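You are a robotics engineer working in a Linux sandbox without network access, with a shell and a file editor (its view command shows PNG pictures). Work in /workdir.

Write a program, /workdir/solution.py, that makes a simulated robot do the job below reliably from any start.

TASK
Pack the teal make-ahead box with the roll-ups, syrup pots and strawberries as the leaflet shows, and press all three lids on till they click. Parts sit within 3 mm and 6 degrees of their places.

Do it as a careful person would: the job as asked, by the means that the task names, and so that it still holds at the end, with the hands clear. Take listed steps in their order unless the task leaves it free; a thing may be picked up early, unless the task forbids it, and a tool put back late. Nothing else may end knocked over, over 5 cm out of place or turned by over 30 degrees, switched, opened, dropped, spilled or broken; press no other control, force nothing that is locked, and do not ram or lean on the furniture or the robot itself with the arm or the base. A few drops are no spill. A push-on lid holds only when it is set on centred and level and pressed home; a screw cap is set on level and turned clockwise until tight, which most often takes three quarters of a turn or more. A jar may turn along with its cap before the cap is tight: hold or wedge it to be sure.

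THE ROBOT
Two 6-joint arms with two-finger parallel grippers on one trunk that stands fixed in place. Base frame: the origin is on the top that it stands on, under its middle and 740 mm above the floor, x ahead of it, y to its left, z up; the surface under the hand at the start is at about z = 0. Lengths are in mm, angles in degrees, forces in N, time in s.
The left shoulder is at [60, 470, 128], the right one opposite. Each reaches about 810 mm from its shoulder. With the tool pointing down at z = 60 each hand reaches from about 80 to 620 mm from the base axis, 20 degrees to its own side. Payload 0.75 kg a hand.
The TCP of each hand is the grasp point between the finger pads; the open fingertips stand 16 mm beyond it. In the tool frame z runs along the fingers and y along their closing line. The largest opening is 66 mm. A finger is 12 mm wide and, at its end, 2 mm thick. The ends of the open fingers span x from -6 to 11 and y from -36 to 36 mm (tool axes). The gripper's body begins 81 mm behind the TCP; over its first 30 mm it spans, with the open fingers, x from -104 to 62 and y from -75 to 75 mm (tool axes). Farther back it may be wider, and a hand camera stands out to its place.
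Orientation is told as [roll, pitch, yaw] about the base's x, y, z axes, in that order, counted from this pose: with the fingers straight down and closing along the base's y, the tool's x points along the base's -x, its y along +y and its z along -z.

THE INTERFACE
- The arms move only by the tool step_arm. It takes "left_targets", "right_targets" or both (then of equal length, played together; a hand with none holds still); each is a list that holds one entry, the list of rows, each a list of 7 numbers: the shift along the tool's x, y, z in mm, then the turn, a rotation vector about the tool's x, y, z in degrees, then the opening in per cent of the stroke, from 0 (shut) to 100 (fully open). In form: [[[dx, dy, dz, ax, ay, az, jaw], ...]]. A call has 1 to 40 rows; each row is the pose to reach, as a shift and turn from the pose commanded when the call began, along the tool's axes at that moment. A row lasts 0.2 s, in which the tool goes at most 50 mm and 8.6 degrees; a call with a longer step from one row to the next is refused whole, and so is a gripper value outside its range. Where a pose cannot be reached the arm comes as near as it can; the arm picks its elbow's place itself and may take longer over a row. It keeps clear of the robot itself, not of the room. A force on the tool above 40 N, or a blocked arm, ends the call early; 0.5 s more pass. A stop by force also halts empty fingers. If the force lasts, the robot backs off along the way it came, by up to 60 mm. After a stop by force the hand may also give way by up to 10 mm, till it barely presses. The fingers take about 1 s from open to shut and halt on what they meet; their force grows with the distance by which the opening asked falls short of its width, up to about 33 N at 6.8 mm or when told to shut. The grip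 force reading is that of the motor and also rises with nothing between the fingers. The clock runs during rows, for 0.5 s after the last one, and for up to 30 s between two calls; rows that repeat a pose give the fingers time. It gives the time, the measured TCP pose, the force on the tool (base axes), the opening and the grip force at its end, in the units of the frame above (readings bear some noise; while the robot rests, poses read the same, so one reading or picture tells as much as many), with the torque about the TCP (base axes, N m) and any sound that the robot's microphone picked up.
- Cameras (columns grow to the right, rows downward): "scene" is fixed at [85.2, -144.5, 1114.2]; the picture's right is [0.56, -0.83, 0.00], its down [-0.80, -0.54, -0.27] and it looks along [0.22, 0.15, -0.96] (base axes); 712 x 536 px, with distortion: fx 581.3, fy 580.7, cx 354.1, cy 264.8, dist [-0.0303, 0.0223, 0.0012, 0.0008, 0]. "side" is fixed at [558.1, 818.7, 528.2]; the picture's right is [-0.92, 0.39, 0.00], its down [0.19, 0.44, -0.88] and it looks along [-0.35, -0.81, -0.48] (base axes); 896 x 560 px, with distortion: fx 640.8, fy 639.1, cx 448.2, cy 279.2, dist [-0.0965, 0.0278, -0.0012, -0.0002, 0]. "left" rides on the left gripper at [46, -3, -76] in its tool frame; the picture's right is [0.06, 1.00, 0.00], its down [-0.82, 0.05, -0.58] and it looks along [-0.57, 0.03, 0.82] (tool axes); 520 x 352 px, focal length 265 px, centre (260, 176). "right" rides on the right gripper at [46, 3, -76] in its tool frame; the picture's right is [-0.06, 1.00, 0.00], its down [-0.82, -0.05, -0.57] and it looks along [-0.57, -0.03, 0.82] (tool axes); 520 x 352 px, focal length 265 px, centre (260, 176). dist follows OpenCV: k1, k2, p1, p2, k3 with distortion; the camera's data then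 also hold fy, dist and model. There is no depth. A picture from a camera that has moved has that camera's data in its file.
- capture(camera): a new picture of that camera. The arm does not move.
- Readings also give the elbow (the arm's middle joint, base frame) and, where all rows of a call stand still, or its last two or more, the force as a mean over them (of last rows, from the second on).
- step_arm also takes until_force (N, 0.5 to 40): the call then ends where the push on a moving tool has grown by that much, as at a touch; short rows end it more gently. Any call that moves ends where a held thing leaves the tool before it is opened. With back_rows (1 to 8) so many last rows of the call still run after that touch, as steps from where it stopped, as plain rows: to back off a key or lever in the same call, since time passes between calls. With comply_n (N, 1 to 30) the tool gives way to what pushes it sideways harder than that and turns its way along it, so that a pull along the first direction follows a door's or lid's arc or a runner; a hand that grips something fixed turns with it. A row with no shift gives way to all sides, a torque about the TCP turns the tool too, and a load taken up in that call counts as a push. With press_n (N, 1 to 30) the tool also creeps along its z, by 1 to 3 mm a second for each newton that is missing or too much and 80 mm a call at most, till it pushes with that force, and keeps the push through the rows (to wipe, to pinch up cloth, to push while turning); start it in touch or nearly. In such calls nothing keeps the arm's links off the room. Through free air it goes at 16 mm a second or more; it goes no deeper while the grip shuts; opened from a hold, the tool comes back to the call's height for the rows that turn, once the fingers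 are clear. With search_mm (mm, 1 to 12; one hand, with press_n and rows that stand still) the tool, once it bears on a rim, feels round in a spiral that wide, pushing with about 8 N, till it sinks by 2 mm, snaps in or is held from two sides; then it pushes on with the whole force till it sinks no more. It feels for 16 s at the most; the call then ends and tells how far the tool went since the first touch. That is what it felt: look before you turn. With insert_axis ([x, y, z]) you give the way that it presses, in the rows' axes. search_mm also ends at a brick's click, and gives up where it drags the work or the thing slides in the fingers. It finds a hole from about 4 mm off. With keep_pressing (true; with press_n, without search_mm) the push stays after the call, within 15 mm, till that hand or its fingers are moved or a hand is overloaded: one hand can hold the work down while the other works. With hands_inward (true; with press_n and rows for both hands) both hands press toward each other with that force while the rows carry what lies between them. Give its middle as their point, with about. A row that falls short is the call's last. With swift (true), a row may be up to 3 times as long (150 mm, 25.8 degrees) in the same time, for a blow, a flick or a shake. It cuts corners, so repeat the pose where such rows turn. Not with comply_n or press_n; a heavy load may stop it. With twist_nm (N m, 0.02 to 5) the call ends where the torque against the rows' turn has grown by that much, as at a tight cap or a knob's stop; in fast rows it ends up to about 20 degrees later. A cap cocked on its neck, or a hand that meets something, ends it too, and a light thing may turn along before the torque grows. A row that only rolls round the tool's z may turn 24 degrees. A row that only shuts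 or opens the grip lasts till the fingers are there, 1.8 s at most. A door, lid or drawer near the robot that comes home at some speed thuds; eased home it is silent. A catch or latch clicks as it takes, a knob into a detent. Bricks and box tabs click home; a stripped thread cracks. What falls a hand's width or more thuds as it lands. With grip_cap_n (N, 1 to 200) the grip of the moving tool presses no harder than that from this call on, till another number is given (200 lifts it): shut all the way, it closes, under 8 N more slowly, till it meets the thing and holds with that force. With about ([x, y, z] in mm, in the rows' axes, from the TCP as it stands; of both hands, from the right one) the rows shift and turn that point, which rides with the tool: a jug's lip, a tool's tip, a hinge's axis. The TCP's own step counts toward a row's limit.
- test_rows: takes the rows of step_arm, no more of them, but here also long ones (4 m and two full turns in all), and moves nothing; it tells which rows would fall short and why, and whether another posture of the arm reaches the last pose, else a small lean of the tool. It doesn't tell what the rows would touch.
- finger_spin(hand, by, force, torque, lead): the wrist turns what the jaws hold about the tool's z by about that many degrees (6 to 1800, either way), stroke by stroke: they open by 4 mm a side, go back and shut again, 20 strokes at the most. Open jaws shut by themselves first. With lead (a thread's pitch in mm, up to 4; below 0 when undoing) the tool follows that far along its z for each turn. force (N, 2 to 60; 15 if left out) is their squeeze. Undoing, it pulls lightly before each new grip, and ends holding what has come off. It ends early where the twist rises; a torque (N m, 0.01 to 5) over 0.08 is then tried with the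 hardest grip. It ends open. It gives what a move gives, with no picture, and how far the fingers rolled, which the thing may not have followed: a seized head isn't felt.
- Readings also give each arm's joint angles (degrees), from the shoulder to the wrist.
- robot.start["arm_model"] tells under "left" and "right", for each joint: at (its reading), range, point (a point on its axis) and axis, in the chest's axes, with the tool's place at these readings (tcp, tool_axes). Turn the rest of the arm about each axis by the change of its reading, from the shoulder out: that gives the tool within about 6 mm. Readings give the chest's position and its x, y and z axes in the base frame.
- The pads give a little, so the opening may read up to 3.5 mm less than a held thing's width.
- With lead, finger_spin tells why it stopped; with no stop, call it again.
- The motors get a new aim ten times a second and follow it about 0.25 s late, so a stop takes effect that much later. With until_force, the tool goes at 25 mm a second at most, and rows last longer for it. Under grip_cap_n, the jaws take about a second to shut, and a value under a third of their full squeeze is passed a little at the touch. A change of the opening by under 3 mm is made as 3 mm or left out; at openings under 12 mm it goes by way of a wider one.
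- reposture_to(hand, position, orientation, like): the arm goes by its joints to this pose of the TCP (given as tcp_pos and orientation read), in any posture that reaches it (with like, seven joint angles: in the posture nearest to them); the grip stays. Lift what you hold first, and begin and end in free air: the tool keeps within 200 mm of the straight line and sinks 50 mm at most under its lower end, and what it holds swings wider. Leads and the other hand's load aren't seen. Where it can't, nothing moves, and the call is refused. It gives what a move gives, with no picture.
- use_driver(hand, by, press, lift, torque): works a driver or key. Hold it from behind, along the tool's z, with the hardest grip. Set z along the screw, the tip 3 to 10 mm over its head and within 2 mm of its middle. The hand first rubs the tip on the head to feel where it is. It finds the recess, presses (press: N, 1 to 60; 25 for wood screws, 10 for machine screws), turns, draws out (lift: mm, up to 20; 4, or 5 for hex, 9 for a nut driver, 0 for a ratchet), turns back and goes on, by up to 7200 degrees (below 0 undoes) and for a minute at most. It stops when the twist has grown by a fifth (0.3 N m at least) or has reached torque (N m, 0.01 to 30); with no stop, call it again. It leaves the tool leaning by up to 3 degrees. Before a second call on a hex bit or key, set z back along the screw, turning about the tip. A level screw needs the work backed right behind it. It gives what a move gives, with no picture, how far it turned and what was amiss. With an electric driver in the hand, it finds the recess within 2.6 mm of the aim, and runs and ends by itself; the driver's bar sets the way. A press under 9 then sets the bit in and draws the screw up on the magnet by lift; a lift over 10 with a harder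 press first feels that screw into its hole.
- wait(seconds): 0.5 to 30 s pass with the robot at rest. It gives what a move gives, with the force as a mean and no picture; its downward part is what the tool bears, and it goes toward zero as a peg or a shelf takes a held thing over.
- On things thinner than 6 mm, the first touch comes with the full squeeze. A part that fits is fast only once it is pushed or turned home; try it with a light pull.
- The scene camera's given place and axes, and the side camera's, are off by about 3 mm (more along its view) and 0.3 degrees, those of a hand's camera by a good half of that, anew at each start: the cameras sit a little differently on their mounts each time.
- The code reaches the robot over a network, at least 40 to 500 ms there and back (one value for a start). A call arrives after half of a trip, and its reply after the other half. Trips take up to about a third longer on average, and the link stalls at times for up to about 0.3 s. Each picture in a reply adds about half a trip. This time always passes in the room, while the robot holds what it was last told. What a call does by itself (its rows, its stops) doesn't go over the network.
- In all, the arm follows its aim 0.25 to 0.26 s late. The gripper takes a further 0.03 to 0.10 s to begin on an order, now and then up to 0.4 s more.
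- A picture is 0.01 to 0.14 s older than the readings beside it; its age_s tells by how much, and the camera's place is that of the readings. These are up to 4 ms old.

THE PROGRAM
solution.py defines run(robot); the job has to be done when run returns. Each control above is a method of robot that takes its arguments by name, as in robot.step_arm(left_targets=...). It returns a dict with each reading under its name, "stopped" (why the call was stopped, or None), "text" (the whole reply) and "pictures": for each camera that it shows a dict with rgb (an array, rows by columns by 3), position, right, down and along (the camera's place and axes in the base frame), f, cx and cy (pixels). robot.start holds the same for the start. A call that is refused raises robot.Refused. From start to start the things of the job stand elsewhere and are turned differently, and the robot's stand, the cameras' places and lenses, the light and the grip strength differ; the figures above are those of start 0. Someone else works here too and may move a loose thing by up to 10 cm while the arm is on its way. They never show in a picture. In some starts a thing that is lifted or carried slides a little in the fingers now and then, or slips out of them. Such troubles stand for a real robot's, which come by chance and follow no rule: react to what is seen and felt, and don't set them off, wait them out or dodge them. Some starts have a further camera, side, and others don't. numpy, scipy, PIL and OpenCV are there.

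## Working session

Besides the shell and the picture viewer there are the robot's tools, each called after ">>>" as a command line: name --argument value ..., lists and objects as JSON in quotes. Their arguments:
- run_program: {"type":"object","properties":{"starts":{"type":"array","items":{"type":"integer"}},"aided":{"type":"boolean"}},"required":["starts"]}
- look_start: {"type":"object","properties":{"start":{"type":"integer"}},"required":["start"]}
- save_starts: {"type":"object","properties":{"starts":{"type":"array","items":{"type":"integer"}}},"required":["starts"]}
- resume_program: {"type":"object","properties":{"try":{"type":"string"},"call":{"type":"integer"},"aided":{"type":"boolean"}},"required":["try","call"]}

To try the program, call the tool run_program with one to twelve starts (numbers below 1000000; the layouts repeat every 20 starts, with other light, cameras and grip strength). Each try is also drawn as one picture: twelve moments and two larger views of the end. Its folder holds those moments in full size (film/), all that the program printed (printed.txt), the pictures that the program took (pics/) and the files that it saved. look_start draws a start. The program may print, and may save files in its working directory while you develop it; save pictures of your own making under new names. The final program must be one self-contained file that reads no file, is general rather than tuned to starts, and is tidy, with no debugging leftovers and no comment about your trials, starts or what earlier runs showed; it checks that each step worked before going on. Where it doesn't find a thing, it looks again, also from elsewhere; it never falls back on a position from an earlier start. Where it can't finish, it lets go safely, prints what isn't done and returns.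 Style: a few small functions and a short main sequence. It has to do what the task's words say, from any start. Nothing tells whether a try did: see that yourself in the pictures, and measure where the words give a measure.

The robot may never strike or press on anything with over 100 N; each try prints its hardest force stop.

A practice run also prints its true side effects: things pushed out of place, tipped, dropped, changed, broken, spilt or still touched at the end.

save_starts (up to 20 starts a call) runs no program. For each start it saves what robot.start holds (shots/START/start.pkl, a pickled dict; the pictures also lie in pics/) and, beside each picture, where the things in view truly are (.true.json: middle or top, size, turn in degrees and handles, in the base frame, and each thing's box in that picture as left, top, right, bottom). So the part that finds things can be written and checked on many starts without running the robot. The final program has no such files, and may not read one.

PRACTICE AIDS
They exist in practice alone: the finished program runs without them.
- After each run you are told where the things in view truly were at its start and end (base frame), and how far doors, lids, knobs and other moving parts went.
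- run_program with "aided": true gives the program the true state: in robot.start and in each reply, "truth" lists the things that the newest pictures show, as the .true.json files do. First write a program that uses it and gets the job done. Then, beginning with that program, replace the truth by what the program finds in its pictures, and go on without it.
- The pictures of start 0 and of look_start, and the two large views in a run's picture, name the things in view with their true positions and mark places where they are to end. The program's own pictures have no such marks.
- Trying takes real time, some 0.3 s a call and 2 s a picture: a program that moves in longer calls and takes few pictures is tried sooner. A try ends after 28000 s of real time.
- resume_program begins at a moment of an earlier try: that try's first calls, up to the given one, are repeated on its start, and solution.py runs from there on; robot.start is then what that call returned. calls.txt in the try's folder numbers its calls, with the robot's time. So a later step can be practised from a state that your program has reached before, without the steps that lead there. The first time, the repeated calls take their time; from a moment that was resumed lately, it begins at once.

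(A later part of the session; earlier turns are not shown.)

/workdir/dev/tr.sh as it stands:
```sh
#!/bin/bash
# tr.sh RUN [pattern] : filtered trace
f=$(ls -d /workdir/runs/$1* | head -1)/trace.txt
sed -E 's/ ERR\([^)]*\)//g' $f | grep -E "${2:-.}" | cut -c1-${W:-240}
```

View /workdir/start0/pics/000_scene.png

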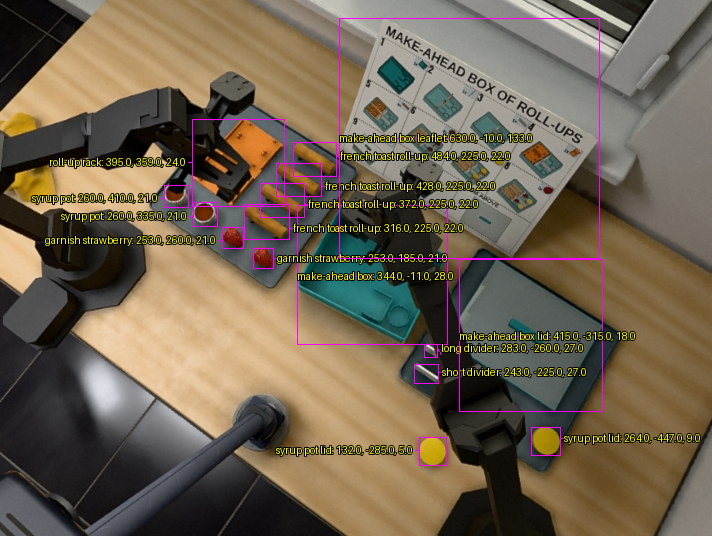

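```bash
cd /workdir && ls dev && cat dev/mk.sh dev/seg.sh dev/exp_right.py && cat dev/dbg*.py | head -150; ls -d tries/* 2>/dev/null | tail -5; ls
```

```text
b1.py
bcrop.py
berry.py
berrytrue.py
bias.py
bpairs.py
breach.py
bset.py
bshow.py
bst.py
bstat.py
btilt.py
byaw.py
c1.py
c2.py
cal55.py
caldata.py
calfit.py
calrep.py
calres.py
cap.py
case.py
cases.py
checks.py
creep.py
creep2.py
creep3.py
dbg.py
drift.py
e1.py
e2.py
e3.py
e4.py
e5.py
e6.py
ed.py
elb.py
elb2.py
elb3.py
elb4.py
er.py
ex1.py
ex2.py
ex3.py
ex4.py
ex_creep.py
ex_off.py
ex_roll.py
ex_roll2.py
exlib.py
exp_berry.py
exp_drop.py
exp_rel.py
exp_rel2.py
exp_rel3.py
exp_right.py
exp_t.py
f1.py
final.py
final_061.py
fit.py
graze.py
h2.py
h3.py
h4.py
h5.py
heap.py
heldno.py
heldroll.py
heldtrue.py
hints.py
hopg.py
inbox.py
inbox2.py
inner.py
ins.py
jl.py
judge.py
k1.py
k2.py
k3.py
k4.py
kin_test.py
lag.py
lag2.py
lag3.py
leaf.py
leaf2.py
leaf3.py
leaf4.py
leaf5.py
lv.py
minx.py
mk.sh
mnt.py
mnt2.py
mnt3.py
mnt4.py
mountdiff.py
multi.py
multi2.py
old
ortho.py
ortho2.py
ortho3.py
ov.py
p1.py
p125.py
p2.py
p3.py
p4.py
plot.py
potdbg.py
potpic.py
pots.py
pots2.py
pots3.py
pots4.py
q1.py
q2.py
q3.py
q4.py
q5.py
q6.py
r1.py
r2.py
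r3.py
r4.py
reachmap.py
rebuild.py
recall.py
relbias.py
release.py
relerr.py
relg.py
relsum.py
replay.py
rev.py
rolldata.py
rollgrip.py
rolltint.py
rolltrue.py
rollx.py
rolly.py
s1.py
s2.py
s3.py
scene.py
score.py
seedba.py
seedfit.py
seeds.py
seeds2.py
seeds3.py
seeds4.py
seeds5.py
seen.py
seg.sh
settle.py
settle2.py
sheet.py
skin.py
skin2.py
skin3.py
skin4.py
slide2.py
slide3.py
slides.py
src
src_043
src_044
src_047
src_049
src_050
src_054
src_055
src_057
src_059
src_060
stats.py
story.py
sum.py
surv.py
surv2.py
survey.py
t1.py
t10.py
t11.py
t12.py
t13.py
t14.py
t15.py
t2.py
t3.py
t4.py
t5.py
t6.py
t7.py
t8.py
t9.py
tint2.py
tint3.py
tints.py
tool.py
tp.py
tr.sh
tray.py
tray2.py
v0.py
why.py
wig.py
x1.py
x2.py
#!/bin/bash
cd /workdir; cat dev/src/*.py dev/dbg.py > solution.py && cd w && python3 -c "import sys; sys.path.insert(0,'..'); import solution" && awk 'length>120{print FILENAME": "FNR}' ../dev/src/*.py
#!/bin/bash
# seg.sh RUN from to : trace lines between two calls, without the things out of focus
W=2000 /workdir/dev/tr.sh $1 | awk -v a=$2 -v b=$3 '{if(match($0,/#[0-9]+/)) n=substr($0,RSTART+1,RLENGTH-1)+0} n>=a&&n<=b' | python3 -c "
import sys,re
for l in sys.stdin:
    l=l.rstrip()
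    if l.startswith('LOOK'):
        h,t=l.split('s:',1); l=h.rsplit(' ',1)[0]+':'+';'.join(p for p in t.split(';') if ('<' in p and ((' NO ' not in p and ' ?? ' not in p) or p.count('/')>2 or p is t.split(';')[-1])) or 'SOUGHT' in p or ' d[' in p)
    l=re.sub(r\"\{'until_force': 15\}|; the commanded.*|\s+$\",'',l); print(re.sub(r' +',' ',l)[:${W:-220}])"

def run(robot):
    import random
    try:
        robot = Spy(robot); room, seats = Room(robot), leaflet(); survey(room); seats[0].pose = free_spot(room)
        for seat in seats[:-1]:
            if seat.kind is not ROLL and seat.kind is not RACK: fill(room, seat, [other.thing for other in seats])
        rnd = random.Random(int(robot.start['left_tcp_pos'][0] * 1000)); S = seats[-3:-1]; start = DBG['calls']; n = 0
        while DBG['calls'] - start < 450:
            n += 1; seat = S[n % 2]; b = seat.thing; seat.tries = b.tumbles = 0; DBG['log'].clear()
            try:
                seat.cant = 3; arm, grip, direct = plan(room, seat); approach(room, arm, seat, grip); shift(room, arm, seat, grip)
            except Setback as e: say('\nSetback', e); recover(room)
            seat.cant = 11; seat.tries = 1; c0 = DBG['calls']; was = b.rolled(); fill(room, seat, [other.thing for other in seats])
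            t = min([t for t in DBG['truth'] if t['name'] == 'garnish strawberry'] or [dict(centre=np.zeros(3), tilt=-1)], key=lambda t: norm(t['centre'] - b.place()[:3, 3]))
            say('\nRES', was, 'calls', DBG['calls'] - c0, 'tumbles', b.tumbles, 'tilt', t['tilt'])
        finish(room)
    except Exception: print(traceback.format_exc())


# ================================================================ development only
import os, pickle, time, builtins, traceback
np.set_printoptions(precision=2, suppress=True, linewidth=200)
NAMES = {'make-ahead box': BOX, 'long divider': LONG, 'short divider': SHORT, 'roll-up rack': RACK, 'french toast roll-up': ROLL,
         'syrup pot': POT, 'syrup pot lid': CAP, 'garnish strawberry': BERRY, 'make-ahead box lid': LID}
DBG = dict(n=0, log=[], fits=[], truth=None, room=None, calls=0, reply=None)
LOGF = open(os.environ.get('TRACE', 'trace.txt'), 'w')
def say(*a, **k): builtins.print(*a, file=LOGF, **k); LOGF.flush()
def print(*a): builtins.print(*a); say('\nPRINT', *a)
def truth_of(r):
    t = r.get('truth')
    return None if t is None else (t['things'] if isinstance(t, dict) else t)
def true_pose(t):
    k = NAMES[t['name']]
    return level(t['centre'][0], t['centre'][1], t['centre'][2] - (k.top + k.bottom) / 2, t['yaw'])
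def show(T): return '(%.1f %.1f %.1f | %.1f tilt %.1f)' % (*T[:3, 3], heading(T), np.degrees(np.arccos(min(1, abs(T[2, 2])))))
def packed(r):
    r = dict(r); r['pictures'] = {n: {**p, 'rgb': cv2.imencode('.png', p['rgb'][:, :, ::-1])[1]} for n, p in r.get('pictures', {}).items()}
    return r
class Spy:
    def __init__(s, r): s.r = r; s.Refused = r.Refused; s.start = r.start; DBG['log'].append(dict(kind='start', r=packed(r.start)))
    def step_arm(s, **k):
        DBG['calls'] += 1; DBG['reply'] = r = s.r.step_arm(**k); DBG['log'].append(dict(kind='step', k=k, r=packed(r))); return r
    def capture(s, camera):
        DBG['calls'] += 1; r = s.r.capture(camera=camera); DBG['truth'] = truth_of(r); q = packed(r); DBG['pic'] = q['pictures'][camera]
        DBG['log'].append(dict(kind='capture', camera=camera, r=q)); return r
_send = Arm.send
def send(self, aims, **o):
    try: _send(self, aims, **o)
    finally:
        r = DBG['reply']; s = self.side
        extra = [l for l in r['text'].split('\n') if l and not l.startswith(('left_', 'right_', 'chest', 'clock', 'stops so far', 'left joints', 'right joints'))]
        say(f"\n  #{DBG['calls']} t={r['clock']:.0f} {s[0]} {show(self.pose)} o{self.opening} F{r[s + '_contact_force']} g{r[s + '_grasp_force']}", o or '', r['stopped'] or '', extra or '', end='')
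        DBG['log'].append(dict(kind='move', side=s, r={k: v for k, v in r.items() if k not in ('pictures', 'truth')}, aim=self.aim, way=self.way.copy(), pose=self.pose))
Arm.send = send
_move = Arm.move
def move(self, *goals, **o):
    _move(self, *goals, **o); say(' miss', self.miss(goals[-1]).round(1), end=''); DBG['log'][-1]['goal'] = goals[-1]; DBG['log'][-1]['opt'] = o
Arm.move = move
_measure = Room.measure
_fit = Room.fit
def fit(self, *a):
    f = _fit(self, *a); DBG.setdefault('each', []).append(f); return f
Room.fit = fit
def measure(self, shot, thing, slacks=()):
    DBG['each'] = []; before = thing.place(); ok = _measure(self, shot, thing, slacks)
    each = ' '.join('-' if f is None else '%.2f/%.2f/%.0f' % (f.share, f.score, f.surprise) for f in DBG['each'])
    if ok is not None or slacks or DBG['each'][0]: DBG['fits'].append((thing, ok, twist(inv(before) @ thing.place()), each if slacks or not ok else ''))
    return ok
Room.measure = measure
def record(self, name):
    cam = self.cameras[name]
    jpg = DBG['pic']['rgb']
    DBG['log'].append(dict(kind='look', n=DBG['n'], name=name, png=jpg, pic={k: v for k, v in DBG['pic'].items() if k != 'rgb'}, cam=cam.place(), truth=DBG['truth'],
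                           things=[(t.kind.name, t.place(), t.parent.side if isinstance(t.parent, Arm) else None, {f[0]: f[1] for f in DBG['fits']}.get(t)) for t in self.known()],
                           arms={s: (a.place(), a.opening, a.angles, a.errors, self.cameras[s].pose) for s, a in self.arms.items()}))
_look = Room.look
def look(self, name, *a, **k):
    DBG['fits'] = []; t0 = time.process_time(); lost = [t for t in a if not t.known]; out = _look(self, name, *a, **k); DBG['n'] += 1
    cam = self.cameras[name]; txt = []
    for thing, ok, d, focus in DBG['fits']:
        s = f"{thing.kind.name}{'' if ok else ' NO' if ok is not None else ' ??'}" + (f' <{focus}>' if focus else '')
        if abs(d).max() > 1.2: s += ' d' + str(d.round(1))
        c = [true_pose(t) for t in DBG['truth'] or [] if NAMES.get(t['name']) is thing.kind]
        if c and ok:
            P = thing.place(); T = min(c, key=lambda T: norm(T[:3, 3] - P[:3, 3])); e = P[:3, 3] - T[:3, 3]
            y = 0 if thing.kind.turns is ROUND else wrap(heading(P) - heading(T), 360 / len(thing.kind.turns))
            if abs(e).max() > 3 or abs(y) > 2.5: s += ' ERR(%.1f %.1f %.1f|%.1f)' % (*e, y)
        if s != thing.kind.name: txt.append(s)
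    txt += [f"SOUGHT {t.kind.name} {show(t.place()) if t.known else 'MISSING'}" for t in lost]
    say(f"\nLOOK {DBG['n']} #{DBG['calls']} {name} {time.process_time() - t0:.1f}s:", '; '.join(txt), end='')
    record(self, name)
    return out
Room.look = look
_cal = Room.calibrate_arm
def cal(self, arm):
    DBG['fits'] = []; scores = []; f0 = Room.fit
    def spy(s, *a): f = f0(s, *a); scores.append('-' if f is None else '%.2f/%.2f/%.0f' % (f.share, f.score, f.surprise)); return f
    Room.fit = spy
    try: ok = _cal(self, arm)
    finally: Room.fit = f0
    DBG['n'] += 1; say(f"\nLOOK {DBG['n']} #{DBG['calls']} {arm.side} 0s: CAL <{ok} {' '.join(scores)}>", end=''); record(self, arm.side)
    return ok
Room.calibrate_arm = cal
def _wrap(name):
    f = globals()[name]
    def g(*a, **k):
        say(f"\n-- {name}", *[x.kind.name for x in a if isinstance(x, (Seat, Thing))], *[x.side for x in a if isinstance(x, Arm)], end='')
        return f(*a, **k)
    globals()[name] = g
for _n in ('fill', 'approach', 'grasp', 'shift', 'carry', 'insert', 'let_go', 'press', 'recover'): _wrap(_n)
_lower = lower
def lower(room, arm, seat, turn, height):
    _lower(room, arm, seat, turn, height); say(' OFF', seat.offset().round(1), end='')
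_filled = Seat.filled
def filled(self, margin=0):
    ok = _filled(self, margin)
    if margin and ok: return ok
    say(f"\nCHECK {self.kind.name} {ok} offset {self.offset()} tries {self.tries} rel {twist(inv(self.place()) @ self.thing.place()).round(1)}", end='')
    B = [true_pose(t) for t in DBG['truth'] or [] if t['name'] == 'make-ahead box']
    c = [t for t in DBG['truth'] or [] if NAMES.get(t['name']) is self.kind]
    if B and c and self.base and self.tries:
        t = min(c, key=lambda t: norm(t['centre'] - self.thing.place()[:3, 3])); say(' TRUE in box', show(inv(B[0]) @ true_pose(t)), t['tilt'], end='')
    return ok
Seat.filled = filled
_run = run
def run(robot):
    try: _run(Spy(robot))
    except Exception: print(traceback.format_exc())
    finally: pickle.dump(DBG['log'], open(os.environ.get('LOG', 'log.pkl'), 'wb'))
_seed_score = seed_score
def seed_score(view, seeds, T):
    z = _seed_score(view, seeds, T); Z = DBG.setdefault('z', []); Z.append(z)
    if len(Z) == 1: DBG['T0'] = T
    if len(Z) == len(BERRY_RESTS):
        P = view.told_pose @ T
        c = [t for t in DBG['truth'] or [] if t['name'] == 'garnish strawberry']; t = min(c, key=lambda t: norm(t['centre'] - P[:3, 3])) if c else dict(tilt=-1)
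        say('\nSEEDS', len(seeds), np.round(Z, 2), 'says', (0, 18, 29, 25, 39)[np.argmax(Z)], 'true', t['tilt'], end=''); Z.clear()
        with open('seeds.pkl', 'ab') as f: pickle.dump((DBG['pic'], seeds, DBG['T0'], t, DBG['n']), f)
    return z
__pycache__
dev
pics
runs
shots
solution.py
start0
w
```

```bash
cd /workdir && ls runs | tail -14 && grep -n "SEEDS\|PRINT" runs/062_start202/trace.txt | head -40; cat dev/tr.sh dev/lv.py
```

```text
061_start210
061_start211
062_start200
062_start202
062_start203
062_start205
062_start208
062_start212
062_start213
062_start214
062_start215
062_start216
062_start217
062_start218
581:PRINT Setback: the strawberry is not where it was
622:SEEDS 71 [1.73 0.43 0.77 1.15 0.68] says 0 true 0
669:SEEDS 66 [0.59 1.66 1.22 0.53 0.86] says 18 true 18
692:SEEDS 82 [1.09 0.29 0.36 0.57 0.29] says 0 true 0
727:SEEDS 64 [0.71 1.64 1.27 0.55 0.88] says 18 true 18
740:PRINT Setback: the fingers do not get round the strawberry
757:PRINT Setback: the fingers do not get round the strawberry
774:PRINT Setback: the fingers do not get round the strawberry
791:PRINT Setback: the fingers do not get round the strawberry
818:SEEDS 83 [0.29 1.15 0.75 0.38 0.56] says 18 true 18
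946:PRINT The box is packed and its three lids have clicked.
#!/bin/bash
# tr.sh RUN [pattern] : filtered trace
f=$(ls -d /workdir/runs/$1* | head -1)/trace.txt
sed -E 's/ ERR\([^)]*\)//g' $f | grep -E "${2:-.}" | cut -c1-${W:-240}
"""lv.py RUN n,n,n cols scale [raw] [crop=x,y,w,h]  : overlays of logged looks (turned upright)"""
import sys, pickle, glob
import numpy as np, cv2
np.set_printoptions(precision=2, suppress=True, linewidth=220)
for f in sorted(glob.glob('/workdir/dev/src/*.py')): exec(compile(open(f).read(), f, 'exec'))
KIND = {k.name: k for k in list(globals().values()) if isinstance(k, Kind)}
def loadlog(run): return pickle.load(open(glob.glob(f'/workdir/runs/{run}*/log.pkl')[0], 'rb'))
def looks(run): return {l['n']: l for l in loadlog(run) if l['kind'] == 'look'}
def picture(l): return {**l['pic'], 'rgb': cv2.imdecode(l['png'], 1)[:, :, ::-1].copy()}
def tile(ims, cols, out='/workdir/w/s.png'):
    ims = list(ims); h = max(i.shape[0] for i in ims); w = max(i.shape[1] for i in ims)
    ims = [np.pad(i, ((0, h - i.shape[0]), (0, w - i.shape[1]), (0, 0))) for i in ims]
    while len(ims) % cols: ims.append(np.zeros_like(ims[0]))
    cv2.imwrite(out, np.vstack([np.hstack(ims[i:i + cols]) for i in range(0, len(ims), cols)]))
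def coversof(l):
    back = inv(l['cam']); c = [(KIND[n].shape, back @ T, .7) for n, T, *_ in l['things']]
    return c + [(Shape(both_fingers(FINGER, a[1]) + HAND, 3), back @ a[0], 1.) for a in l['arms'].values()]
def overlay(l, scale=1.5, raw=False, gamma=.8, crop=None):
    v = View(picture(l)); src = picture(l)['rgb'] if l['name'] != 'scene' else v.image
    im = cv2.resize((255 * np.clip(src / 255, 0, 1) ** gamma).astype(np.uint8)[:, :, ::-1], None, fx=scale, fy=scale, interpolation=cv2.INTER_CUBIC)
    if not raw:
        cov = coversof(l); oks = [t[3] for t in l['things']] + ['f', 'f']
        for k, (sh, T, _) in enumerate(cov):
            o = Outline(v, sh, T, cov[:k] + cov[k + 1:]); col = {True: (0, 255, 0), False: (0, 0, 255), None: (255, 128, 0), 'f': (255, 0, 255)}[oks[k] if oks[k] in (None, 'f') else bool(oks[k])]
            for p in o.pixels: cv2.circle(im, tuple(np.round(((p + .5) * scale - .5) * 4).astype(int)), 3, col, -1, shift=2)
    if l['name'] != 'scene': im = im[::-1, ::-1].copy()
    if crop: x, y, w, h = (int(c * scale) for c in crop); im = im[y:y + h, x:x + w].copy()
    cv2.putText(im, f"{l['n']} {l['name']}", (5, 20), 0, .7, (0, 255, 255), 2)
    return im
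if __name__ == '__main__':
    L = looks(sys.argv[1]); ns = [n for part in sys.argv[2].split(',') for n in range(int(part.split('-')[0]), int(part.split('-')[-1]) + 1)]
    crop = [list(map(int, a[5:].split(','))) for a in sys.argv if a.startswith('crop=')]; g = [float(a[2:]) for a in sys.argv if a.startswith('g=')]
    tile([overlay(L[n], float(sys.argv[4]), 'raw' in sys.argv, g[0] if g else .8, crop[0] if crop else None) for n in ns if n in L], int(sys.argv[3]))
```

```bash
cd /workdir && sed -n 640,850p runs/062_start202/trace.txt | sed -E 's/ ERR\([^)]*\)//g' | cut -c1-190
```

```text
  #510 t=810 l (254.8 365.9 58.6 | 1.9 tilt 10.6) o58.9 F[0.0, 0.1, 0.7] g0.0 {'until_force': 15}   miss [-0.1 -1.3 -0.5]
LOOK 195 #511 left 0.2s: strawberry <0.97/0.97/1 0.97/0.97/1>
  #512 t=813 l (249.3 367.7 26.4 | 1.2 tilt 10.8) o58.9 F[0.6, -1.0, 1.2] g0.0 {'until_force': 15}   miss [ 0.3 -1.5  0.4]
  #513 t=815 l (248.2 368.6 24.7 | 1.0 tilt 10.9) o41.4 F[0.6, 0.2, 0.2] g2.6 {'grip_cap_n': 5}  
  #514 t=817 l (247.9 368.0 49.2 | 0.7 tilt 10.8) o41.4 F[-0.1, -0.4, -1.9] g3.2    miss [-0.2 -0.6 -0.5]
LOOK 196 #515 left 0.1s: strawberry <0.87/0.87/1 0.89/0.89/0>
-- insert strawberry left
-- carry strawberry left
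  #516 t=819 l (248.8 368.1 121.1 | 0.5 tilt 10.9) o41.4 F[0.0, -0.4, -1.9] g3.3    miss [-0.2  0.5  0.2]
  #517 t=825 l (143.6 36.8 120.2 | 89.5 tilt 3.3) o40.6 F[-0.5, 3.4, -0.9] g4.8    miss [-0.5  0.8 -0.1]
LOOK 197 #518 left 0.6s: box <1.00/0.88/1 1.00/0.89/1>; rack; pot lid; strawberry; long divider; short divider; strawberry <0.80/0.80/2 0.86/0.86/1>
LOOK 198 #519 right 0.8s: box <0.88/0.77/3 0.90/0.78/3>; rack ?? <0.40/0.38/0>; roll-up; roll-up; roll-up; pot lid; pot lid; strawberry; long divider; short divider; strawberry <0.58/0.58/6 
  #520 t=830 l (142.5 36.0 48.0 | 89.5 tilt 3.3) o40.6 F[-0.4, 0.2, 1.1] g4.5    miss [-1.4 -0.1  1.3]
  #521 t=831 l (143.1 35.5 37.8 | 89.6 tilt 3.5) o40.6 F[-0.3, 0.1, 1.0] g4.4    miss [-0.9 -0.6  1.2]
LOOK 199 #522 left 0.4s: box <1.00/0.96/1 1.00/0.97/0>; rack; pot lid; strawberry; long divider; short divider; strawberry <0.86/0.86/0 0.88/0.88/0>
LOOK 200 #523 right 0.7s: box <0.86/0.74/2 0.85/0.73/1>; rack ?? <0.35/0.37/0>; roll-up; pot lid; pot lid; strawberry; long divider; short divider; strawberry <0.90/0.90/0 0.85/0.85/0>
  #524 t=834 l (144.6 37.0 33.6 | 89.7 tilt 2.8) o40.6 F[0.4, -0.7, 1.3] g4.1    miss [ 0.7  0.8 -1.3] OFF [1.5 9.8 0.4]
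  #525 t=835 l (143.4 36.9 28.6 | 89.8 tilt 3.0) o40.6 F[0.4, -0.3, 1.1] g4.5    miss [-0.5  0.7 -0.7]
LOOK 201 #526 left 0.4s: box <1.00/0.94/1 1.00/0.95/0>; rack; pot lid; long divider; short divider; strawberry <0.89/0.89/0 0.90/0.90/0>
LOOK 202 #527 right 0.7s: box <0.84/0.73/1 0.84/0.73/1>; rack ?? <0.43/0.38/0>; roll-up; pot lid; pot lid; strawberry; long divider; short divider; strawberry <0.72/0.72/0 0.70/0.70/0> OFF [
-- let_go strawberry box left
  #528 t=838 l (143.2 36.2 27.9 | 89.6 tilt 3.0) o42.8 F[0.1, -0.8, 2.1] g1.5   
  #529 t=839 l (143.3 35.5 40.4 | 89.6 tilt 3.0) o42.8 F[-0.3, -1.0, -2.2] g0.9    miss [-0.6 -0.8 -0.4]
  #530 t=841 l (143.9 35.8 27.9 | 89.6 tilt 2.8) o42.8 F[0.4, -0.8, 1.5] g1.0    miss [ 0.7 -0.4  0. ]
  #531 t=842 l (144.0 35.8 27.6 | 89.7 tilt 3.0) o40.7 F[0.3, 1.5, 5.1] g5.3   
  #532 t=844 l (143.8 36.0 32.3 | 89.7 tilt 3.0) o40.7 F[0.6, 0.1, -1.4] g6.0    miss [ 0.6 -0.2 -0.6]
  #533 t=845 l (143.7 35.4 33.6 | 89.8 tilt 3.0) o44.7 F[0.0, -0.4, -1.4] g0.0   
  #534 t=847 l (147.3 35.2 94.9 | 89.9 tilt 3.0) o44.7 F[0.0, 0.6, -1.4] g0.0    miss [ 0.3 -0.5 -1.1]
LOOK 203 #535 left 0.5s: box; rack; pot lid; strawberry; long divider; short divider; strawberry <0.87/0.87/3 0.92/0.92/1> d[-0.3  1.6 -0.  -0.3 -0.2 -1.9]
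SEEDS 66 [0.59 1.66 1.22 0.53 0.86] says 18 true 18
-- approach strawberry left
  #536 t=858 l (144.9 97.4 130.0 | 88.1 tilt 11.9) o65.7 F[0.0, -3.0, 0.1] g0.2    miss [ 0.4 -1.7 -0.8]
LOOK 204 #537 left 0.8s: box <1.00/0.90/0 1.00/0.90/0>; rack; roll-up; roll-up; roll-up; roll-up; pot lid; pot lid; long divider; short divider; strawberry <0.78/0.78/0 0.86/0.86/1>
  #538 t=860 l (143.9 54.9 95.3 | 88.2 tilt 12.3) o65.7 F[-0.4, 2.7, 0.6] g0.1    miss [ 0.6 -0.7 -0.9]
LOOK 205 #539 left 0.7s: box <1.00/0.88/1 1.00/0.89/1>; rack; roll-up; roll-up; pot lid; strawberry; long divider; short divider; strawberry <0.84/0.84/1 0.90/0.90/1>
LOOK 206 #540 right 0.8s: box <0.89/0.79/3 0.90/0.79/2>; rack ?? <0.46/0.38/0>; roll-up; roll-up; roll-up; roll-up; pot lid; pot lid; strawberry; strawberry NO <0.33/0.33/0>; long divider; s
CHECK strawberry False offset [2.32 0.37 2.41] tries 1 rel [-0.9  2.1  0.2 -0.3 -0.3 -2.4] TRUE in box (33.0 -49.0 4.3 | 91.0 tilt 0.0) 18
-- grasp strawberry left
  #541 t=864 l (144.1 52.7 95.8 | 88.3 tilt 12.4) o49.7 F[-0.3, 1.7, 0.1] g0.0   
  #542 t=866 l (142.7 47.6 58.5 | 87.6 tilt 12.0) o49.7 F[0.4, 0.1, 1.5] g0.1 {'until_force': 15}   miss [-0.4  0.   0.1]
LOOK 207 #543 left 0.6s: box; rack; roll-up; roll-up; roll-up; pot lid; strawberry; long divider; short divider; strawberry <0.79/0.79/0 0.88/0.88/1>
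  #544 t=869 l (146.4 42.4 32.5 | 87.6 tilt 12.4) o49.1 F[1.2, 1.3, 4.6] g0.0 {'until_force': 15}   miss [3.5 0.8 2.4]
  #545 t=871 l (147.2 42.6 31.0 | 87.1 tilt 12.3) o40.9 F[1.8, 2.8, 6.5] g4.3 {'grip_cap_n': 5}  
  #546 t=873 l (146.0 43.1 56.4 | 87.0 tilt 12.1) o40.8 F[0.7, -0.4, -2.2] g4.2    miss [-1.1  0.5  0.3]
LOOK 208 #547 left 0.5s: box; rack; pot lid; strawberry; long divider; short divider; strawberry <0.80/0.80/3 0.86/0.86/1>
  #549 t=885 l (246.1 367.4 56.4 | 2.3 tilt 14.0) o40.8 F[0.4, -0.5, 0.6] g3.7    miss [-1.1  1.3  0.8]
  #550 t=887 l (246.6 366.4 30.5 | 2.3 tilt 14.3) o40.8 F[-0.2, 0.5, 2.0] g3.5    miss [-0.6  0.2 -0.1]
-- let_go strawberry left
  #551 t=888 l (245.8 366.6 29.5 | 2.3 tilt 14.2) o58.9 F[0.7, -0.2, 1.0] g0.0   
  #552 t=890 l (247.0 363.5 41.8 | 2.4 tilt 14.1) o58.9 F[0.1, -0.6, -2.7] g0.1    miss [ 0.9  0.1 -0.3]
  #553 t=892 l (249.3 350.2 96.0 | 2.2 tilt 14.1) o58.9 F[-0.7, 1.0, -2.4] g0.1    miss [0.9 0.1 0.5]
LOOK 209 #554 left 0.2s: strawberry <0.97/0.97/4 0.97/0.97/1> d[0.  0.7 0.1 0.1 0.1 4.2]
SEEDS 82 [1.09 0.29 0.36 0.57 0.29] says 0 true 0
-- approach strawberry left
  #555 t=895 l (269.1 365.3 140.2 | 5.5 tilt 10.6) o65.8 F[0.4, 0.2, -1.8] g0.1    miss [0.2 0.8 1. ]
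LOOK 210 #556 left 0.2s: box; strawberry <0.99/0.99/1 0.99/0.99/1>
  #557 t=897 l (261.0 367.2 95.0 | 6.4 tilt 10.7) o65.8 F[-0.4, 0.3, 1.6] g0.1    miss [-0.1  0.6 -1.3]
LOOK 211 #558 left 0.2s: strawberry <0.97/0.97/1 0.98/0.98/1>
CHECK strawberry False offset [346.9    1.16  84.12] tries 1 rel [106.1 330.3   1.1   0.3   0.1 -84.1] TRUE in box (-293.0 59.0 5.3 | 5.0 tilt 0.0) 0
-- grasp strawberry left
  #559 t=898 l (260.3 366.7 94.4 | 6.3 tilt 10.9) o58.9 F[0.4, -0.1, 1.5] g0.1   
  #560 t=900 l (253.7 368.3 59.9 | 6.0 tilt 10.8) o58.9 F[0.3, -0.6, 1.4] g0.0 {'until_force': 15}   miss [-0.6 -0.   0.6]
LOOK 212 #561 left 0.1s: strawberry <0.98/0.98/1 0.98/0.98/1>
  #562 t=903 l (248.5 368.7 26.7 | 6.4 tilt 10.6) o58.9 F[0.7, -1.1, 0.9] g0.1 {'until_force': 15}   miss [ 0.2 -1.   0.4]
  #563 t=905 l (248.0 368.4 26.0 | 6.3 tilt 10.7) o41.4 F[0.3, -0.6, 2.4] g3.0 {'grip_cap_n': 5}  
  #564 t=907 l (248.5 367.2 50.9 | 6.2 tilt 10.7) o41.4 F[-0.6, -0.3, -2.5] g2.8    miss [ 0.5 -1.3 -0.1]
LOOK 213 #565 left 0.1s: strawberry <0.87/0.87/1 0.88/0.88/1>
-- insert strawberry left
-- carry strawberry left
  #566 t=909 l (248.7 366.6 122.5 | 5.9 tilt 10.7) o41.4 F[0.1, 0.1, -1.8] g3.2    miss [-0.8 -0.2  0.4]
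  #567 t=915 l (143.6 34.9 121.8 | 90.1 tilt 3.2) o41.4 F[-0.6, 3.5, -0.6] g3.2    miss [ 0.4 -1.1  0.3]
LOOK 214 #568 left 0.5s: box <1.00/0.89/1 1.00/0.89/0>; rack; pot lid; strawberry; long divider; short divider; strawberry <0.92/0.92/0 0.93/0.93/0>
LOOK 215 #569 right 0.7s: box <0.85/0.75/3 0.85/0.75/3>; rack ?? <0.47/0.40/0>; roll-up; roll-up; roll-up; roll-up ?? <0.46/0.46/0>; pot lid; pot lid; strawberry; long divider; short divider
  #570 t=920 l (142.8 36.8 46.4 | 89.8 tilt 3.4) o41.4 F[0.0, 0.4, 1.6] g2.6    miss [-0.4  0.5 -1.1]
  #571 t=921 l (142.5 36.2 37.2 | 89.8 tilt 3.2) o41.4 F[0.3, -0.9, 0.4] g3.5    miss [-0.6 -0.1 -0.3]
LOOK 216 #572 left 0.4s: box <1.00/0.96/0 1.00/0.96/0>; rack; pot lid; strawberry; long divider; short divider; strawberry <0.96/0.96/0 0.97/0.97/0>
LOOK 217 #573 right 0.7s: box <0.84/0.74/2 0.84/0.73/1>; rack ?? <0.49/0.40/0>; roll-up; roll-up ?? <0.46/0.46/0>; pot lid; pot lid; strawberry; long divider; short divider; strawberry <0.84
  #574 t=923 l (142.7 36.8 34.1 | 90.2 tilt 3.2) o41.4 F[0.9, 0.9, 0.1] g3.6    miss [-0.4  0.5 -1.4] OFF [1.4 9.6 0.2]
  #575 t=924 l (143.6 36.6 29.5 | 89.9 tilt 3.2) o41.4 F[-0.1, 0.2, 0.8] g2.8    miss [ 0.5  0.4 -0.4]
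LOOK 218 #576 left 0.4s: box <1.00/0.93/1 1.00/0.93/1>; rack; pot lid; long divider; short divider; strawberry <0.92/0.92/0 0.89/0.89/0>
LOOK 219 #577 right 0.7s: box <0.81/0.72/2 0.81/0.72/1>; rack; roll-up; roll-up ?? <0.45/0.45/0>; pot lid; pot lid; strawberry; long divider; short divider; strawberry <0.78/0.78/0 0.77/0.77
  #578 t=927 l (143.5 35.8 29.5 | 90.0 tilt 3.0) o41.4 F[1.2, -3.8, -0.5] g2.8    miss [ 0.6 -0.3 -0.4]
-- let_go strawberry box left
  #579 t=928 l (143.3 35.9 29.6 | 89.9 tilt 3.0) o44.4 F[0.0, -2.8, -0.7] g0.1   
  #580 t=929 l (143.5 34.9 42.1 | 89.8 tilt 3.0) o44.4 F[0.4, 0.0, -1.8] g0.0    miss [-0.5 -1.  -0.4]
  #581 t=932 l (145.5 33.3 95.7 | 89.9 tilt 3.0) o44.4 F[-0.8, -0.5, -1.8] g0.1    miss [-0.8 -1.5 -0.3]
LOOK 220 #582 left 0.4s: box; rack; pot lid; strawberry; long divider; short divider; strawberry <0.94/0.94/5 0.97/0.97/1> d[-0.8  1.8  0.  -0.4 -0.3 -2.6]
SEEDS 64 [0.71 1.64 1.27 0.55 0.88] says 18 true 18
-- approach strawberry left
  #583 t=942 l (144.0 97.5 130.8 | 87.1 tilt 12.0) o66.0 F[0.6, -3.0, -0.2] g0.1    miss [-0.9 -1.2 -0.1]
LOOK 221 #584 left 0.7s: box <1.00/0.90/1 1.00/0.90/0>; rack; roll-up; roll-up; roll-up; roll-up; pot lid; pot lid; long divider; short divider; strawberry <0.86/0.86/0 0.91/0.91/0>
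  #585 t=944 l (144.2 55.7 96.9 | 87.2 tilt 12.0) o66.0 F[-0.1, 2.4, 0.0] g0.0    miss [1.5 0.3 0.6]
LOOK 222 #586 left 0.6s: box <1.00/0.88/1 1.00/0.90/0>; rack; roll-up; pot lid; strawberry; long divider; short divider; strawberry <0.81/0.81/0 0.91/0.91/1>
LOOK 223 #587 right 0.7s: box <0.87/0.78/3 0.89/0.78/3>; rack ?? <0.45/0.40/0>; roll-up; roll-up; roll-up; roll-up; pot lid; pot lid; strawberry; strawberry ?? <0.39/0.39/0>; long divider; s
CHECK strawberry False offset [2.24 0.32 3.18] tries 2 rel [-0.5  2.2  0.1 -0.4 -0.6 -3.1] TRUE in box (33.0 -49.0 4.3 | 92.0 tilt 0.0) 18
-- grasp strawberry left
  #588 t=947 l (142.9 53.9 96.9 | 87.5 tilt 12.2) o51.6 F[-0.2, 2.3, 0.2] g0.1   
  #589 t=949 l (141.8 46.8 59.3 | 87.0 tilt 12.1) o51.6 F[0.2, -0.6, 0.7] g0.1 {'until_force': 15}   miss [-0.7 -0.7  1.1]
LOOK 224 #590 left 0.4s: box; rack; roll-up; roll-up; pot lid; strawberry; long divider; short divider; strawberry <0.86/0.86/0 0.89/0.89/2>
  #591 t=952 l (144.8 40.7 34.0 | 87.0 tilt 12.5) o50.9 F[1.0, 1.1, 7.6] g0.1 {'until_force': 15}   miss [ 2.7 -0.7  3.9]
PRINT Setback: the fingers do not get round the strawberry

-- recover
  #592 t=954 l (139.5 57.1 85.4 | 86.6 tilt 10.5) o51.6 F[0.6, -0.1, -1.1] g0.0   
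  #593 t=956 l (140.6 65.9 153.7 | 86.2 tilt 10.6) o51.6 F[0.9, 0.6, -2.5] g0.0   
-- approach strawberry left
  #594 t=965 l (147.9 99.5 130.0 | 86.9 tilt 11.5) o65.6 F[0.6, -2.6, 0.5] g0.0    miss [ 2.4  0.9 -0.9]
LOOK 225 #595 left 0.7s: box <1.00/0.92/3 1.00/0.91/0>; rack; roll-up; roll-up; roll-up; roll-up; pot lid; pot lid; long divider; short divider; strawberry <0.81/0.81/0 0.88/0.88/0>
  #596 t=967 l (145.8 55.5 96.1 | 86.9 tilt 11.8) o65.6 F[-1.4, 2.5, 0.6] g0.1    miss [ 2.8  0.1 -0.2]
LOOK 226 #597 left 0.6s: box <1.00/0.87/2 0.99/0.88/1>; rack; roll-up; pot lid; strawberry; long divider; short divider; strawberry <0.87/0.87/1 0.88/0.88/1>
LOOK 227 #598 right 0.8s: box <0.87/0.77/3 0.88/0.78/2>; rack ?? <0.44/0.40/0>; roll-up; roll-up; roll-up; roll-up; pot lid; pot lid; strawberry; strawberry NO <0.34/0.34/0>; long divider; s
CHECK strawberry False offset [2.31 0.6  3.68] tries 2 rel [-0.4  2.3  0.3 -0.5 -0.9 -3.6] TRUE in box (33.0 -49.0 4.3 | 92.0 tilt 0.0) 18
-- grasp strawberry left
  #599 t=970 l (145.0 53.6 96.6 | 86.5 tilt 12.2) o55.5 F[-0.8, 2.7, -0.7] g0.1   
  #600 t=972 l (142.4 49.0 59.1 | 86.2 tilt 12.3) o55.5 F[-0.1, -0.1, 2.1] g0.1 {'until_force': 15}   miss [-0.1  1.5  0.8]
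LOOK 228 #601 left 0.5s: box; rack; roll-up; roll-up; roll-up; pot lid; strawberry; long divider; short divider; strawberry <0.81/0.81/1 0.83/0.83/1>
  #602 t=975 l (144.7 42.3 36.5 | 86.6 tilt 12.4) o53.6 F[-1.3, 8.3, 11.1] g0.0 {'until_force': 15}   miss [2.7 0.7 6.3]
PRINT Setback: the fingers do not get round the strawberry

-- recover
  #603 t=977 l (140.8 54.0 86.8 | 85.7 tilt 10.8) o55.5 F[-1.1, 0.4, -1.5] g0.0   
  #604 t=979 l (141.6 65.9 157.1 | 85.6 tilt 10.9) o55.5 F[0.4, -0.8, -1.3] g0.1   
-- approach strawberry left
  #605 t=988 l (146.7 100.4 131.4 | 86.4 tilt 11.5) o65.6 F[1.3, -2.9, 0.5] g0.0    miss [0.7 1.7 0.3]
LOOK 229 #606 left 0.7s: box <1.00/0.90/4 1.00/0.92/0>; rack; roll-up; roll-up; roll-up; roll-up; pot lid; pot lid; long divider; short divider; strawberry <0.85/0.85/0 0.92/0.92/0>
  #607 t=990 l (145.6 57.9 96.8 | 86.6 tilt 11.8) o65.6 F[-0.8, 2.6, -0.2] g0.0    miss [2.6 2.3 0.6]
LOOK 230 #608 left 0.6s: box <1.00/0.87/6 0.99/0.90/1>; rack; roll-up; roll-up; roll-up; roll-up; pot lid; strawberry; long divider; short divider; strawberry <0.81/0.81/1 0.88/0.88/1>
LOOK 231 #609 right 0.7s: box <0.91/0.81/3 0.90/0.81/2>; rack ?? <0.40/0.38/0>; roll-up; roll-up; roll-up; roll-up ?? <0.39/0.39/0>; pot lid; pot lid; strawberry; strawberry ?? <0.37/0.37/0>
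CHECK strawberry False offset [2.37 0.89 4.13] tries 2 rel [-0.3  2.3  0.4 -0.6 -1.3 -3.9] TRUE in box (33.0 -49.0 4.3 | 91.0 tilt 0.0) 18
-- grasp strawberry left
  #610 t=993 l (146.3 56.1 97.9 | 86.7 tilt 12.1) o52.6 F[-0.3, 1.1, -0.4] g0.1   
  #611 t=996 l (142.3 47.6 59.2 | 85.9 tilt 12.1) o52.6 F[0.2, -0.6, 0.7] g0.0 {'until_force': 15}   miss [-0.  -0.3  0.8]
LOOK 232 #612 left 0.5s: box; rack; roll-up; roll-up; roll-up; pot lid; strawberry; long divider; short divider; strawberry <0.81/0.81/1 0.90/0.90/1>
  #613 t=998 l (144.3 41.8 35.0 | 85.9 tilt 12.7) o51.6 F[0.9, 1.6, 10.3] g0.1 {'until_force': 15}   miss [ 2.3 -0.1  4.6]
PRINT Setback: the fingers do not get round the strawberry

-- recover
  #614 t=1000 l (139.9 57.7 84.9 | 85.4 tilt 10.7) o52.6 F[0.1, -0.2, -1.3] g0.0   
  #615 t=1002 l (142.4 67.5 154.2 | 85.3 tilt 10.8) o52.6 F[0.2, -0.1, -1.3] g0.0   
-- approach strawberry left
  #616 t=1011 l (147.3 100.5 132.2 | 86.1 tilt 11.5) o65.6 F[1.4, -2.9, -0.4] g0.1    miss [1.2 1.5 1. ]
LOOK 233 #617 left 0.6s: box <1.00/0.91/1 1.00/0.91/0>; rack; roll-up; roll-up; roll-up; roll-up; pot lid; pot lid; long divider; short divider; strawberry <0.81/0.81/0 0.93/0.93/0>
  #618 t=1013 l (143.2 58.1 96.5 | 86.2 tilt 11.8) o65.6 F[0.0, 2.9, 0.3] g0.1    miss [0.2 2.2 0.3]
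LOOK 234 #619 left 0.6s: box <1.00/0.87/4 1.00/0.90/2>; rack; roll-up; roll-up; roll-up; roll-up; pot lid; strawberry; long divider; short divider; strawberry <0.86/0.86/0 0.89/0.89/1>
LOOK 235 #620 right 0.7s: box <0.91/0.82/4 0.92/0.82/2>; rack ?? <0.38/0.37/0>; roll-up; roll-up; roll-up; roll-up NO <0.33/0.33/0>; pot lid; pot lid; strawberry; strawberry ?? <0.40/0.40/0>
CHECK strawberry False offset [2.41 1.11 4.42] tries 2 rel [-0.3  2.4  0.5 -0.7 -1.5 -4.1] TRUE in box (32.0 -50.0 4.3 | 91.0 tilt 0.0) 18
-- grasp strawberry left
  #621 t=1016 l (143.6 56.4 97.2 | 86.2 tilt 11.9) o52.7 F[-0.8, 1.2, -0.6] g0.0   
  #622 t=1019 l (143.6 49.8 58.5 | 86.0 tilt 12.0) o52.7 F[0.0, -0.3, 1.8] g0.2 {'until_force': 15}   miss [ 1.4  1.7 -0. ]
LOOK 236 #623 left 0.4s: box; rack; roll-up; roll-up; roll-up; pot lid; strawberry; long divider; short divider; strawberry <0.80/0.80/1 0.93/0.93/1>
  #624 t=1022 l (144.2 42.3 34.5 | 85.8 tilt 12.3) o51.5 F[-0.2, 3.7, 8.3] g0.0 {'until_force': 15}   miss [2.4 0.2 4. ]
PRINT Setback: the fingers do not get round the strawberry

-- recover
  #625 t=1024 l (140.6 55.6 86.2 | 85.3 tilt 10.3) o52.7 F[0.2, -0.3, -2.0] g0.0   
  #626 t=1026 l (141.5 67.7 155.8 | 85.0 tilt 10.4) o52.7 F[0.5, -0.2, -1.5] g0.1   
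-- approach strawberry left
  #627 t=1036 l (178.6 57.3 137.2 | 56.0 tilt 12.3) o65.7 F[-0.7, 2.8, -1.2] g0.1    miss [ 2.4  1.5 -0.8]
LOOK 237 #628 left 0.6s: box <1.00/0.88/4 1.00/0.92/1>; rack; roll-up; roll-up; roll-up; pot lid; pot lid; strawberry; long divider; short divider; strawberry <0.88/0.88/3 0.95/0.95/1>
  #629 t=1038 l (149.6 33.6 93.0 | 55.9 tilt 12.2) o65.7 F[0.2, -0.6, 1.4] g0.0    miss [ 0.7  1.  -2.6]
LOOK 238 #630 left 0.5s: box <1.00/0.90/3 1.00/0.91/1>; rack; roll-up; pot lid; pot lid; strawberry; long divider; short divider; strawberry <0.88/0.88/3 0.92/0.92/1>
LOOK 239 #631 right 0.6s: box <0.86/0.77/5 0.87/0.77/3>; rack ?? <0.39/0.36/0>; roll-up; roll-up NO <0.15/0.15/0>; pot lid; pot lid; strawberry; strawberry NO <0.35/0.35/0>; long divider; sh
CHECK strawberry False offset [2.79 1.99 4.42] tries 2 rel [-0.3  2.8  1.3 -0.7 -1.8 -4. ] TRUE in box (32.9 -49.4 4.3 | 92.0 tilt 0.0) 18
-- grasp strawberry left
  #632 t=1041 l (149.3 35.1 92.3 | 55.9 tilt 12.5) o46.8 F[-1.2, 2.3, -0.5] g0.0   
  #633 t=1043 l (143.1 36.7 60.4 | 55.6 tilt 12.0) o46.8 F[0.4, -0.2, 0.9] g0.0 {'until_force': 15}   miss [ 0.8 -0.6  1.8]
LOOK 240 #634 left 0.4s: box; rack; roll-up; pot lid; pot lid; strawberry; long divider; short divider; strawberry <0.88/0.88/2 0.91/0.91/1>
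  #635 t=1046 l (139.4 39.1 35.1 | 56.0 tilt 11.8) o46.4 F[-0.8, -1.8, 3.3] g0.1 {'until_force': 15}   miss [ 1.8 -1.5  2.8]
  #636 t=1048 l (138.9 40.1 32.9 | 55.9 tilt 11.9) o40.0 F[0.3, 1.4, 3.5] g5.0 {'grip_cap_n': 5}  
  #637 t=1049 l (138.8 39.4 57.9 | 55.7 tilt 11.9) o40.0 F[0.3, 0.6, -1.7] g5.1    miss [-0.2 -0.7 -0.1]
LOOK 241 #638 left 0.4s: box; rack; roll-up; pot lid; pot lid; strawberry; long divider; short divider; strawberry <0.53/0.53/2 0.72/0.72/3> d[ 1.6  1.4  5.3  0.4 -0.   1. ]
  #640 t=1061 l (242.2 371.4 51.7 | -24.7 tilt 29.7) o40.0 F[0.7, -0.1, 1.2] g4.8    miss [-0.1  0.5 -0.1]
  #641 t=1063 l (243.8 371.1 29.5 | -25.0 tilt 30.3) o39.7 F[-2.4, 0.1, 15.8] g4.2    miss [1.5 0.2 2.7]
-- let_go strawberry left
  #642 t=1065 l (244.8 372.4 31.1 | -25.2 tilt 30.4) o42.4 F[-0.1, 0.8, 2.1] g0.0   
  #643 t=1067 l (242.4 368.0 42.2 | -25.1 tilt 30.3) o42.7 F[0.5, -0.7, -1.9] g0.0    miss [ 0.8  1.4 -0.1]
  #644 t=1069 l (228.4 342.1 93.0 | -24.9 tilt 30.2) o42.7 F[-0.4, -0.2, -2.0] g0.0    miss [ 0.4  0.4 -0.7]
LOOK 242 #645 left 0.1s: strawberry <0.87/0.87/14 0.93/0.93/2> d[-4.9  0.5  0.1  0.  -0.2  8.1]
SEEDS 83 [0.29 1.15 0.75 0.38 0.56] says 18 true 18
-- approach strawberry left
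  #646 t=1078 l (280.2 411.6 139.6 | 83.5 tilt 11.7) o65.7 F[-1.5, -0.7, -1.5] g0.0    miss [1.1 1.6 0.8]
LOOK 243 #647 left 0.5s: box; rack; roll-up; roll-up; roll-up; roll-up; pot lid; pot lid; long divider; strawberry <0.85/0.85/2 0.85/0.85/1>
  #648 t=1080 l (264.8 377.2 93.5 | 83.7 tilt 12.2) o65.7 F[-0.3, 0.8, 1.0] g0.1    miss [-1.   0.5 -2.2]
LOOK 244 #649 left 0.4s: box; rack; roll-up; roll-up; roll-up; long divider; strawberry <0.79/0.79/1 0.80/0.80/1>
CHECK strawberry False offset [353.94   1.19  76.61] tries 2 rel [107.5 337.2   1.   -0.3  -0.4 -76.6] TRUE in box (-303.0 56.7 5.3 | 16.0 tilt 0.0) 18
-- grasp strawberry left
  #650 t=1082 l (264.1 377.0 91.8 | 83.7 tilt 12.3) o49.7 F[1.6, -0.5, 0.8] g0.0   
  #651 t=1085 l (258.2 377.5 58.4 | 83.1 tilt 12.1) o49.7 F[1.2, -1.1, 2.3] g0.0 {'until_force': 15}   miss [ 0.3 -0.1 -0.1]
LOOK 245 #652 left 0.2s: box; strawberry <0.78/0.78/1 0.81/0.81/1>
  #653 t=1087 l (252.2 378.9 33.0 | 83.3 tilt 12.2) o49.7 F[0.5, 0.8, 0.8] g0.1 {'until_force': 15}   miss [0.1 0.6 1.2]
  #654 t=1089 l (251.3 377.7 31.9 | 82.6 tilt 12.3) o30.7 F[-0.1, 1.0, 3.5] g3.7 {'grip_cap_n': 5}  
  #655 t=1091 l (251.7 377.5 56.8 | 82.5 tilt 12.3) o30.7 F[0.0, -0.5, -1.7] g4.1    miss [ 0.3 -0.2 -0.1]
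LOOK 246 #656 left 0.2s: box; strawberry <0.99/0.99/0 0.99/0.99/0>
  #657 t=1096 l (251.0 373.1 56.3 | 84.2 tilt 19.0) o30.7 F[0.7, -1.1, 1.2] g4.3    miss [ 0.4 -0.3  0.8]
  #658 t=1098 l (250.5 373.2 31.7 | 84.2 tilt 19.0) o30.7 F[-0.1, 0.2, 1.3] g3.9    miss [-0.1 -0.3  1.2]
-- let_go strawberry left
  #659 t=1099 l (250.8 373.6 30.4 | 83.9 tilt 19.2) o49.7 F[0.1, -0.5, 1.3] g0.1   
  #660 t=1101 l (252.0 368.9 43.6 | 83.9 tilt 19.2) o49.7 F[-0.7, -0.7, -2.0] g0.0    miss [ 0.3 -0.5  0.9]
  #661 t=1103 l (254.6 351.0 94.8 | 83.7 tilt 19.3) o49.7 F[-0.3, -0.9, -1.6] g0.1    miss [-1.3 -0.7  0.6]
-- approach strawberry left
  #662 t=1108 l (305.9 381.8 133.1 | 13.1 tilt 10.6) o65.7 F[-2.3, -0.1, -1.8] g0.1    miss [ 0.7 -0.6  0.1]
LOOK 247 #663 left 0.2s: strawberry <0.99/0.99/1 1.00/1.00/1> d[0.4 0.1 0.1 0.1 0.2 1.4]
  #664 t=1110 l (265.4 376.0 97.0 | 14.3 tilt 10.4) o65.7 F[1.4, -0.6, 0.2] g0.0    miss [1.6 0.5 0.8]
LOOK 248 #665 left 0.1s: strawberry <0.98/0.98/1 0.99/0.99/1>
CHECK strawberry False offset [354.13   1.26  75.01] tries 2 rel [108.  337.2   1.2   0.3   0.2 -75. ] TRUE in box (-301.1 57.8 5.3 | 15.0 tilt 0.0) 0
-- grasp strawberry left
  #666 t=1111 l (265.3 375.4 96.5 | 14.3 tilt 10.4) o58.7 F[1.1, -0.8, 0.1] g0.2   
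  #667 t=1114 l (255.7 376.4 57.7 | 15.1 tilt 10.6) o58.7 F[0.2, 0.1, 0.6] g0.1 {'until_force': 15}   miss [-1.2  0.2 -1.7]
LOOK 249 #668 left 0.1s: strawberry <0.97/0.97/1 0.98/0.98/1>
  #669 t=1116 l (250.5 376.4 26.1 | 14.9 tilt 10.4) o58.7 F[0.8, 0.2, 2.1] g0.1 {'until_force': 15}   miss [-0.3 -0.4 -0.2]
  #670 t=1118 l (249.8 376.1 24.7 | 14.8 tilt 10.7) o40.8 F[-0.4, 0.7, 1.5] g4.7 {'grip_cap_n': 5}  
```

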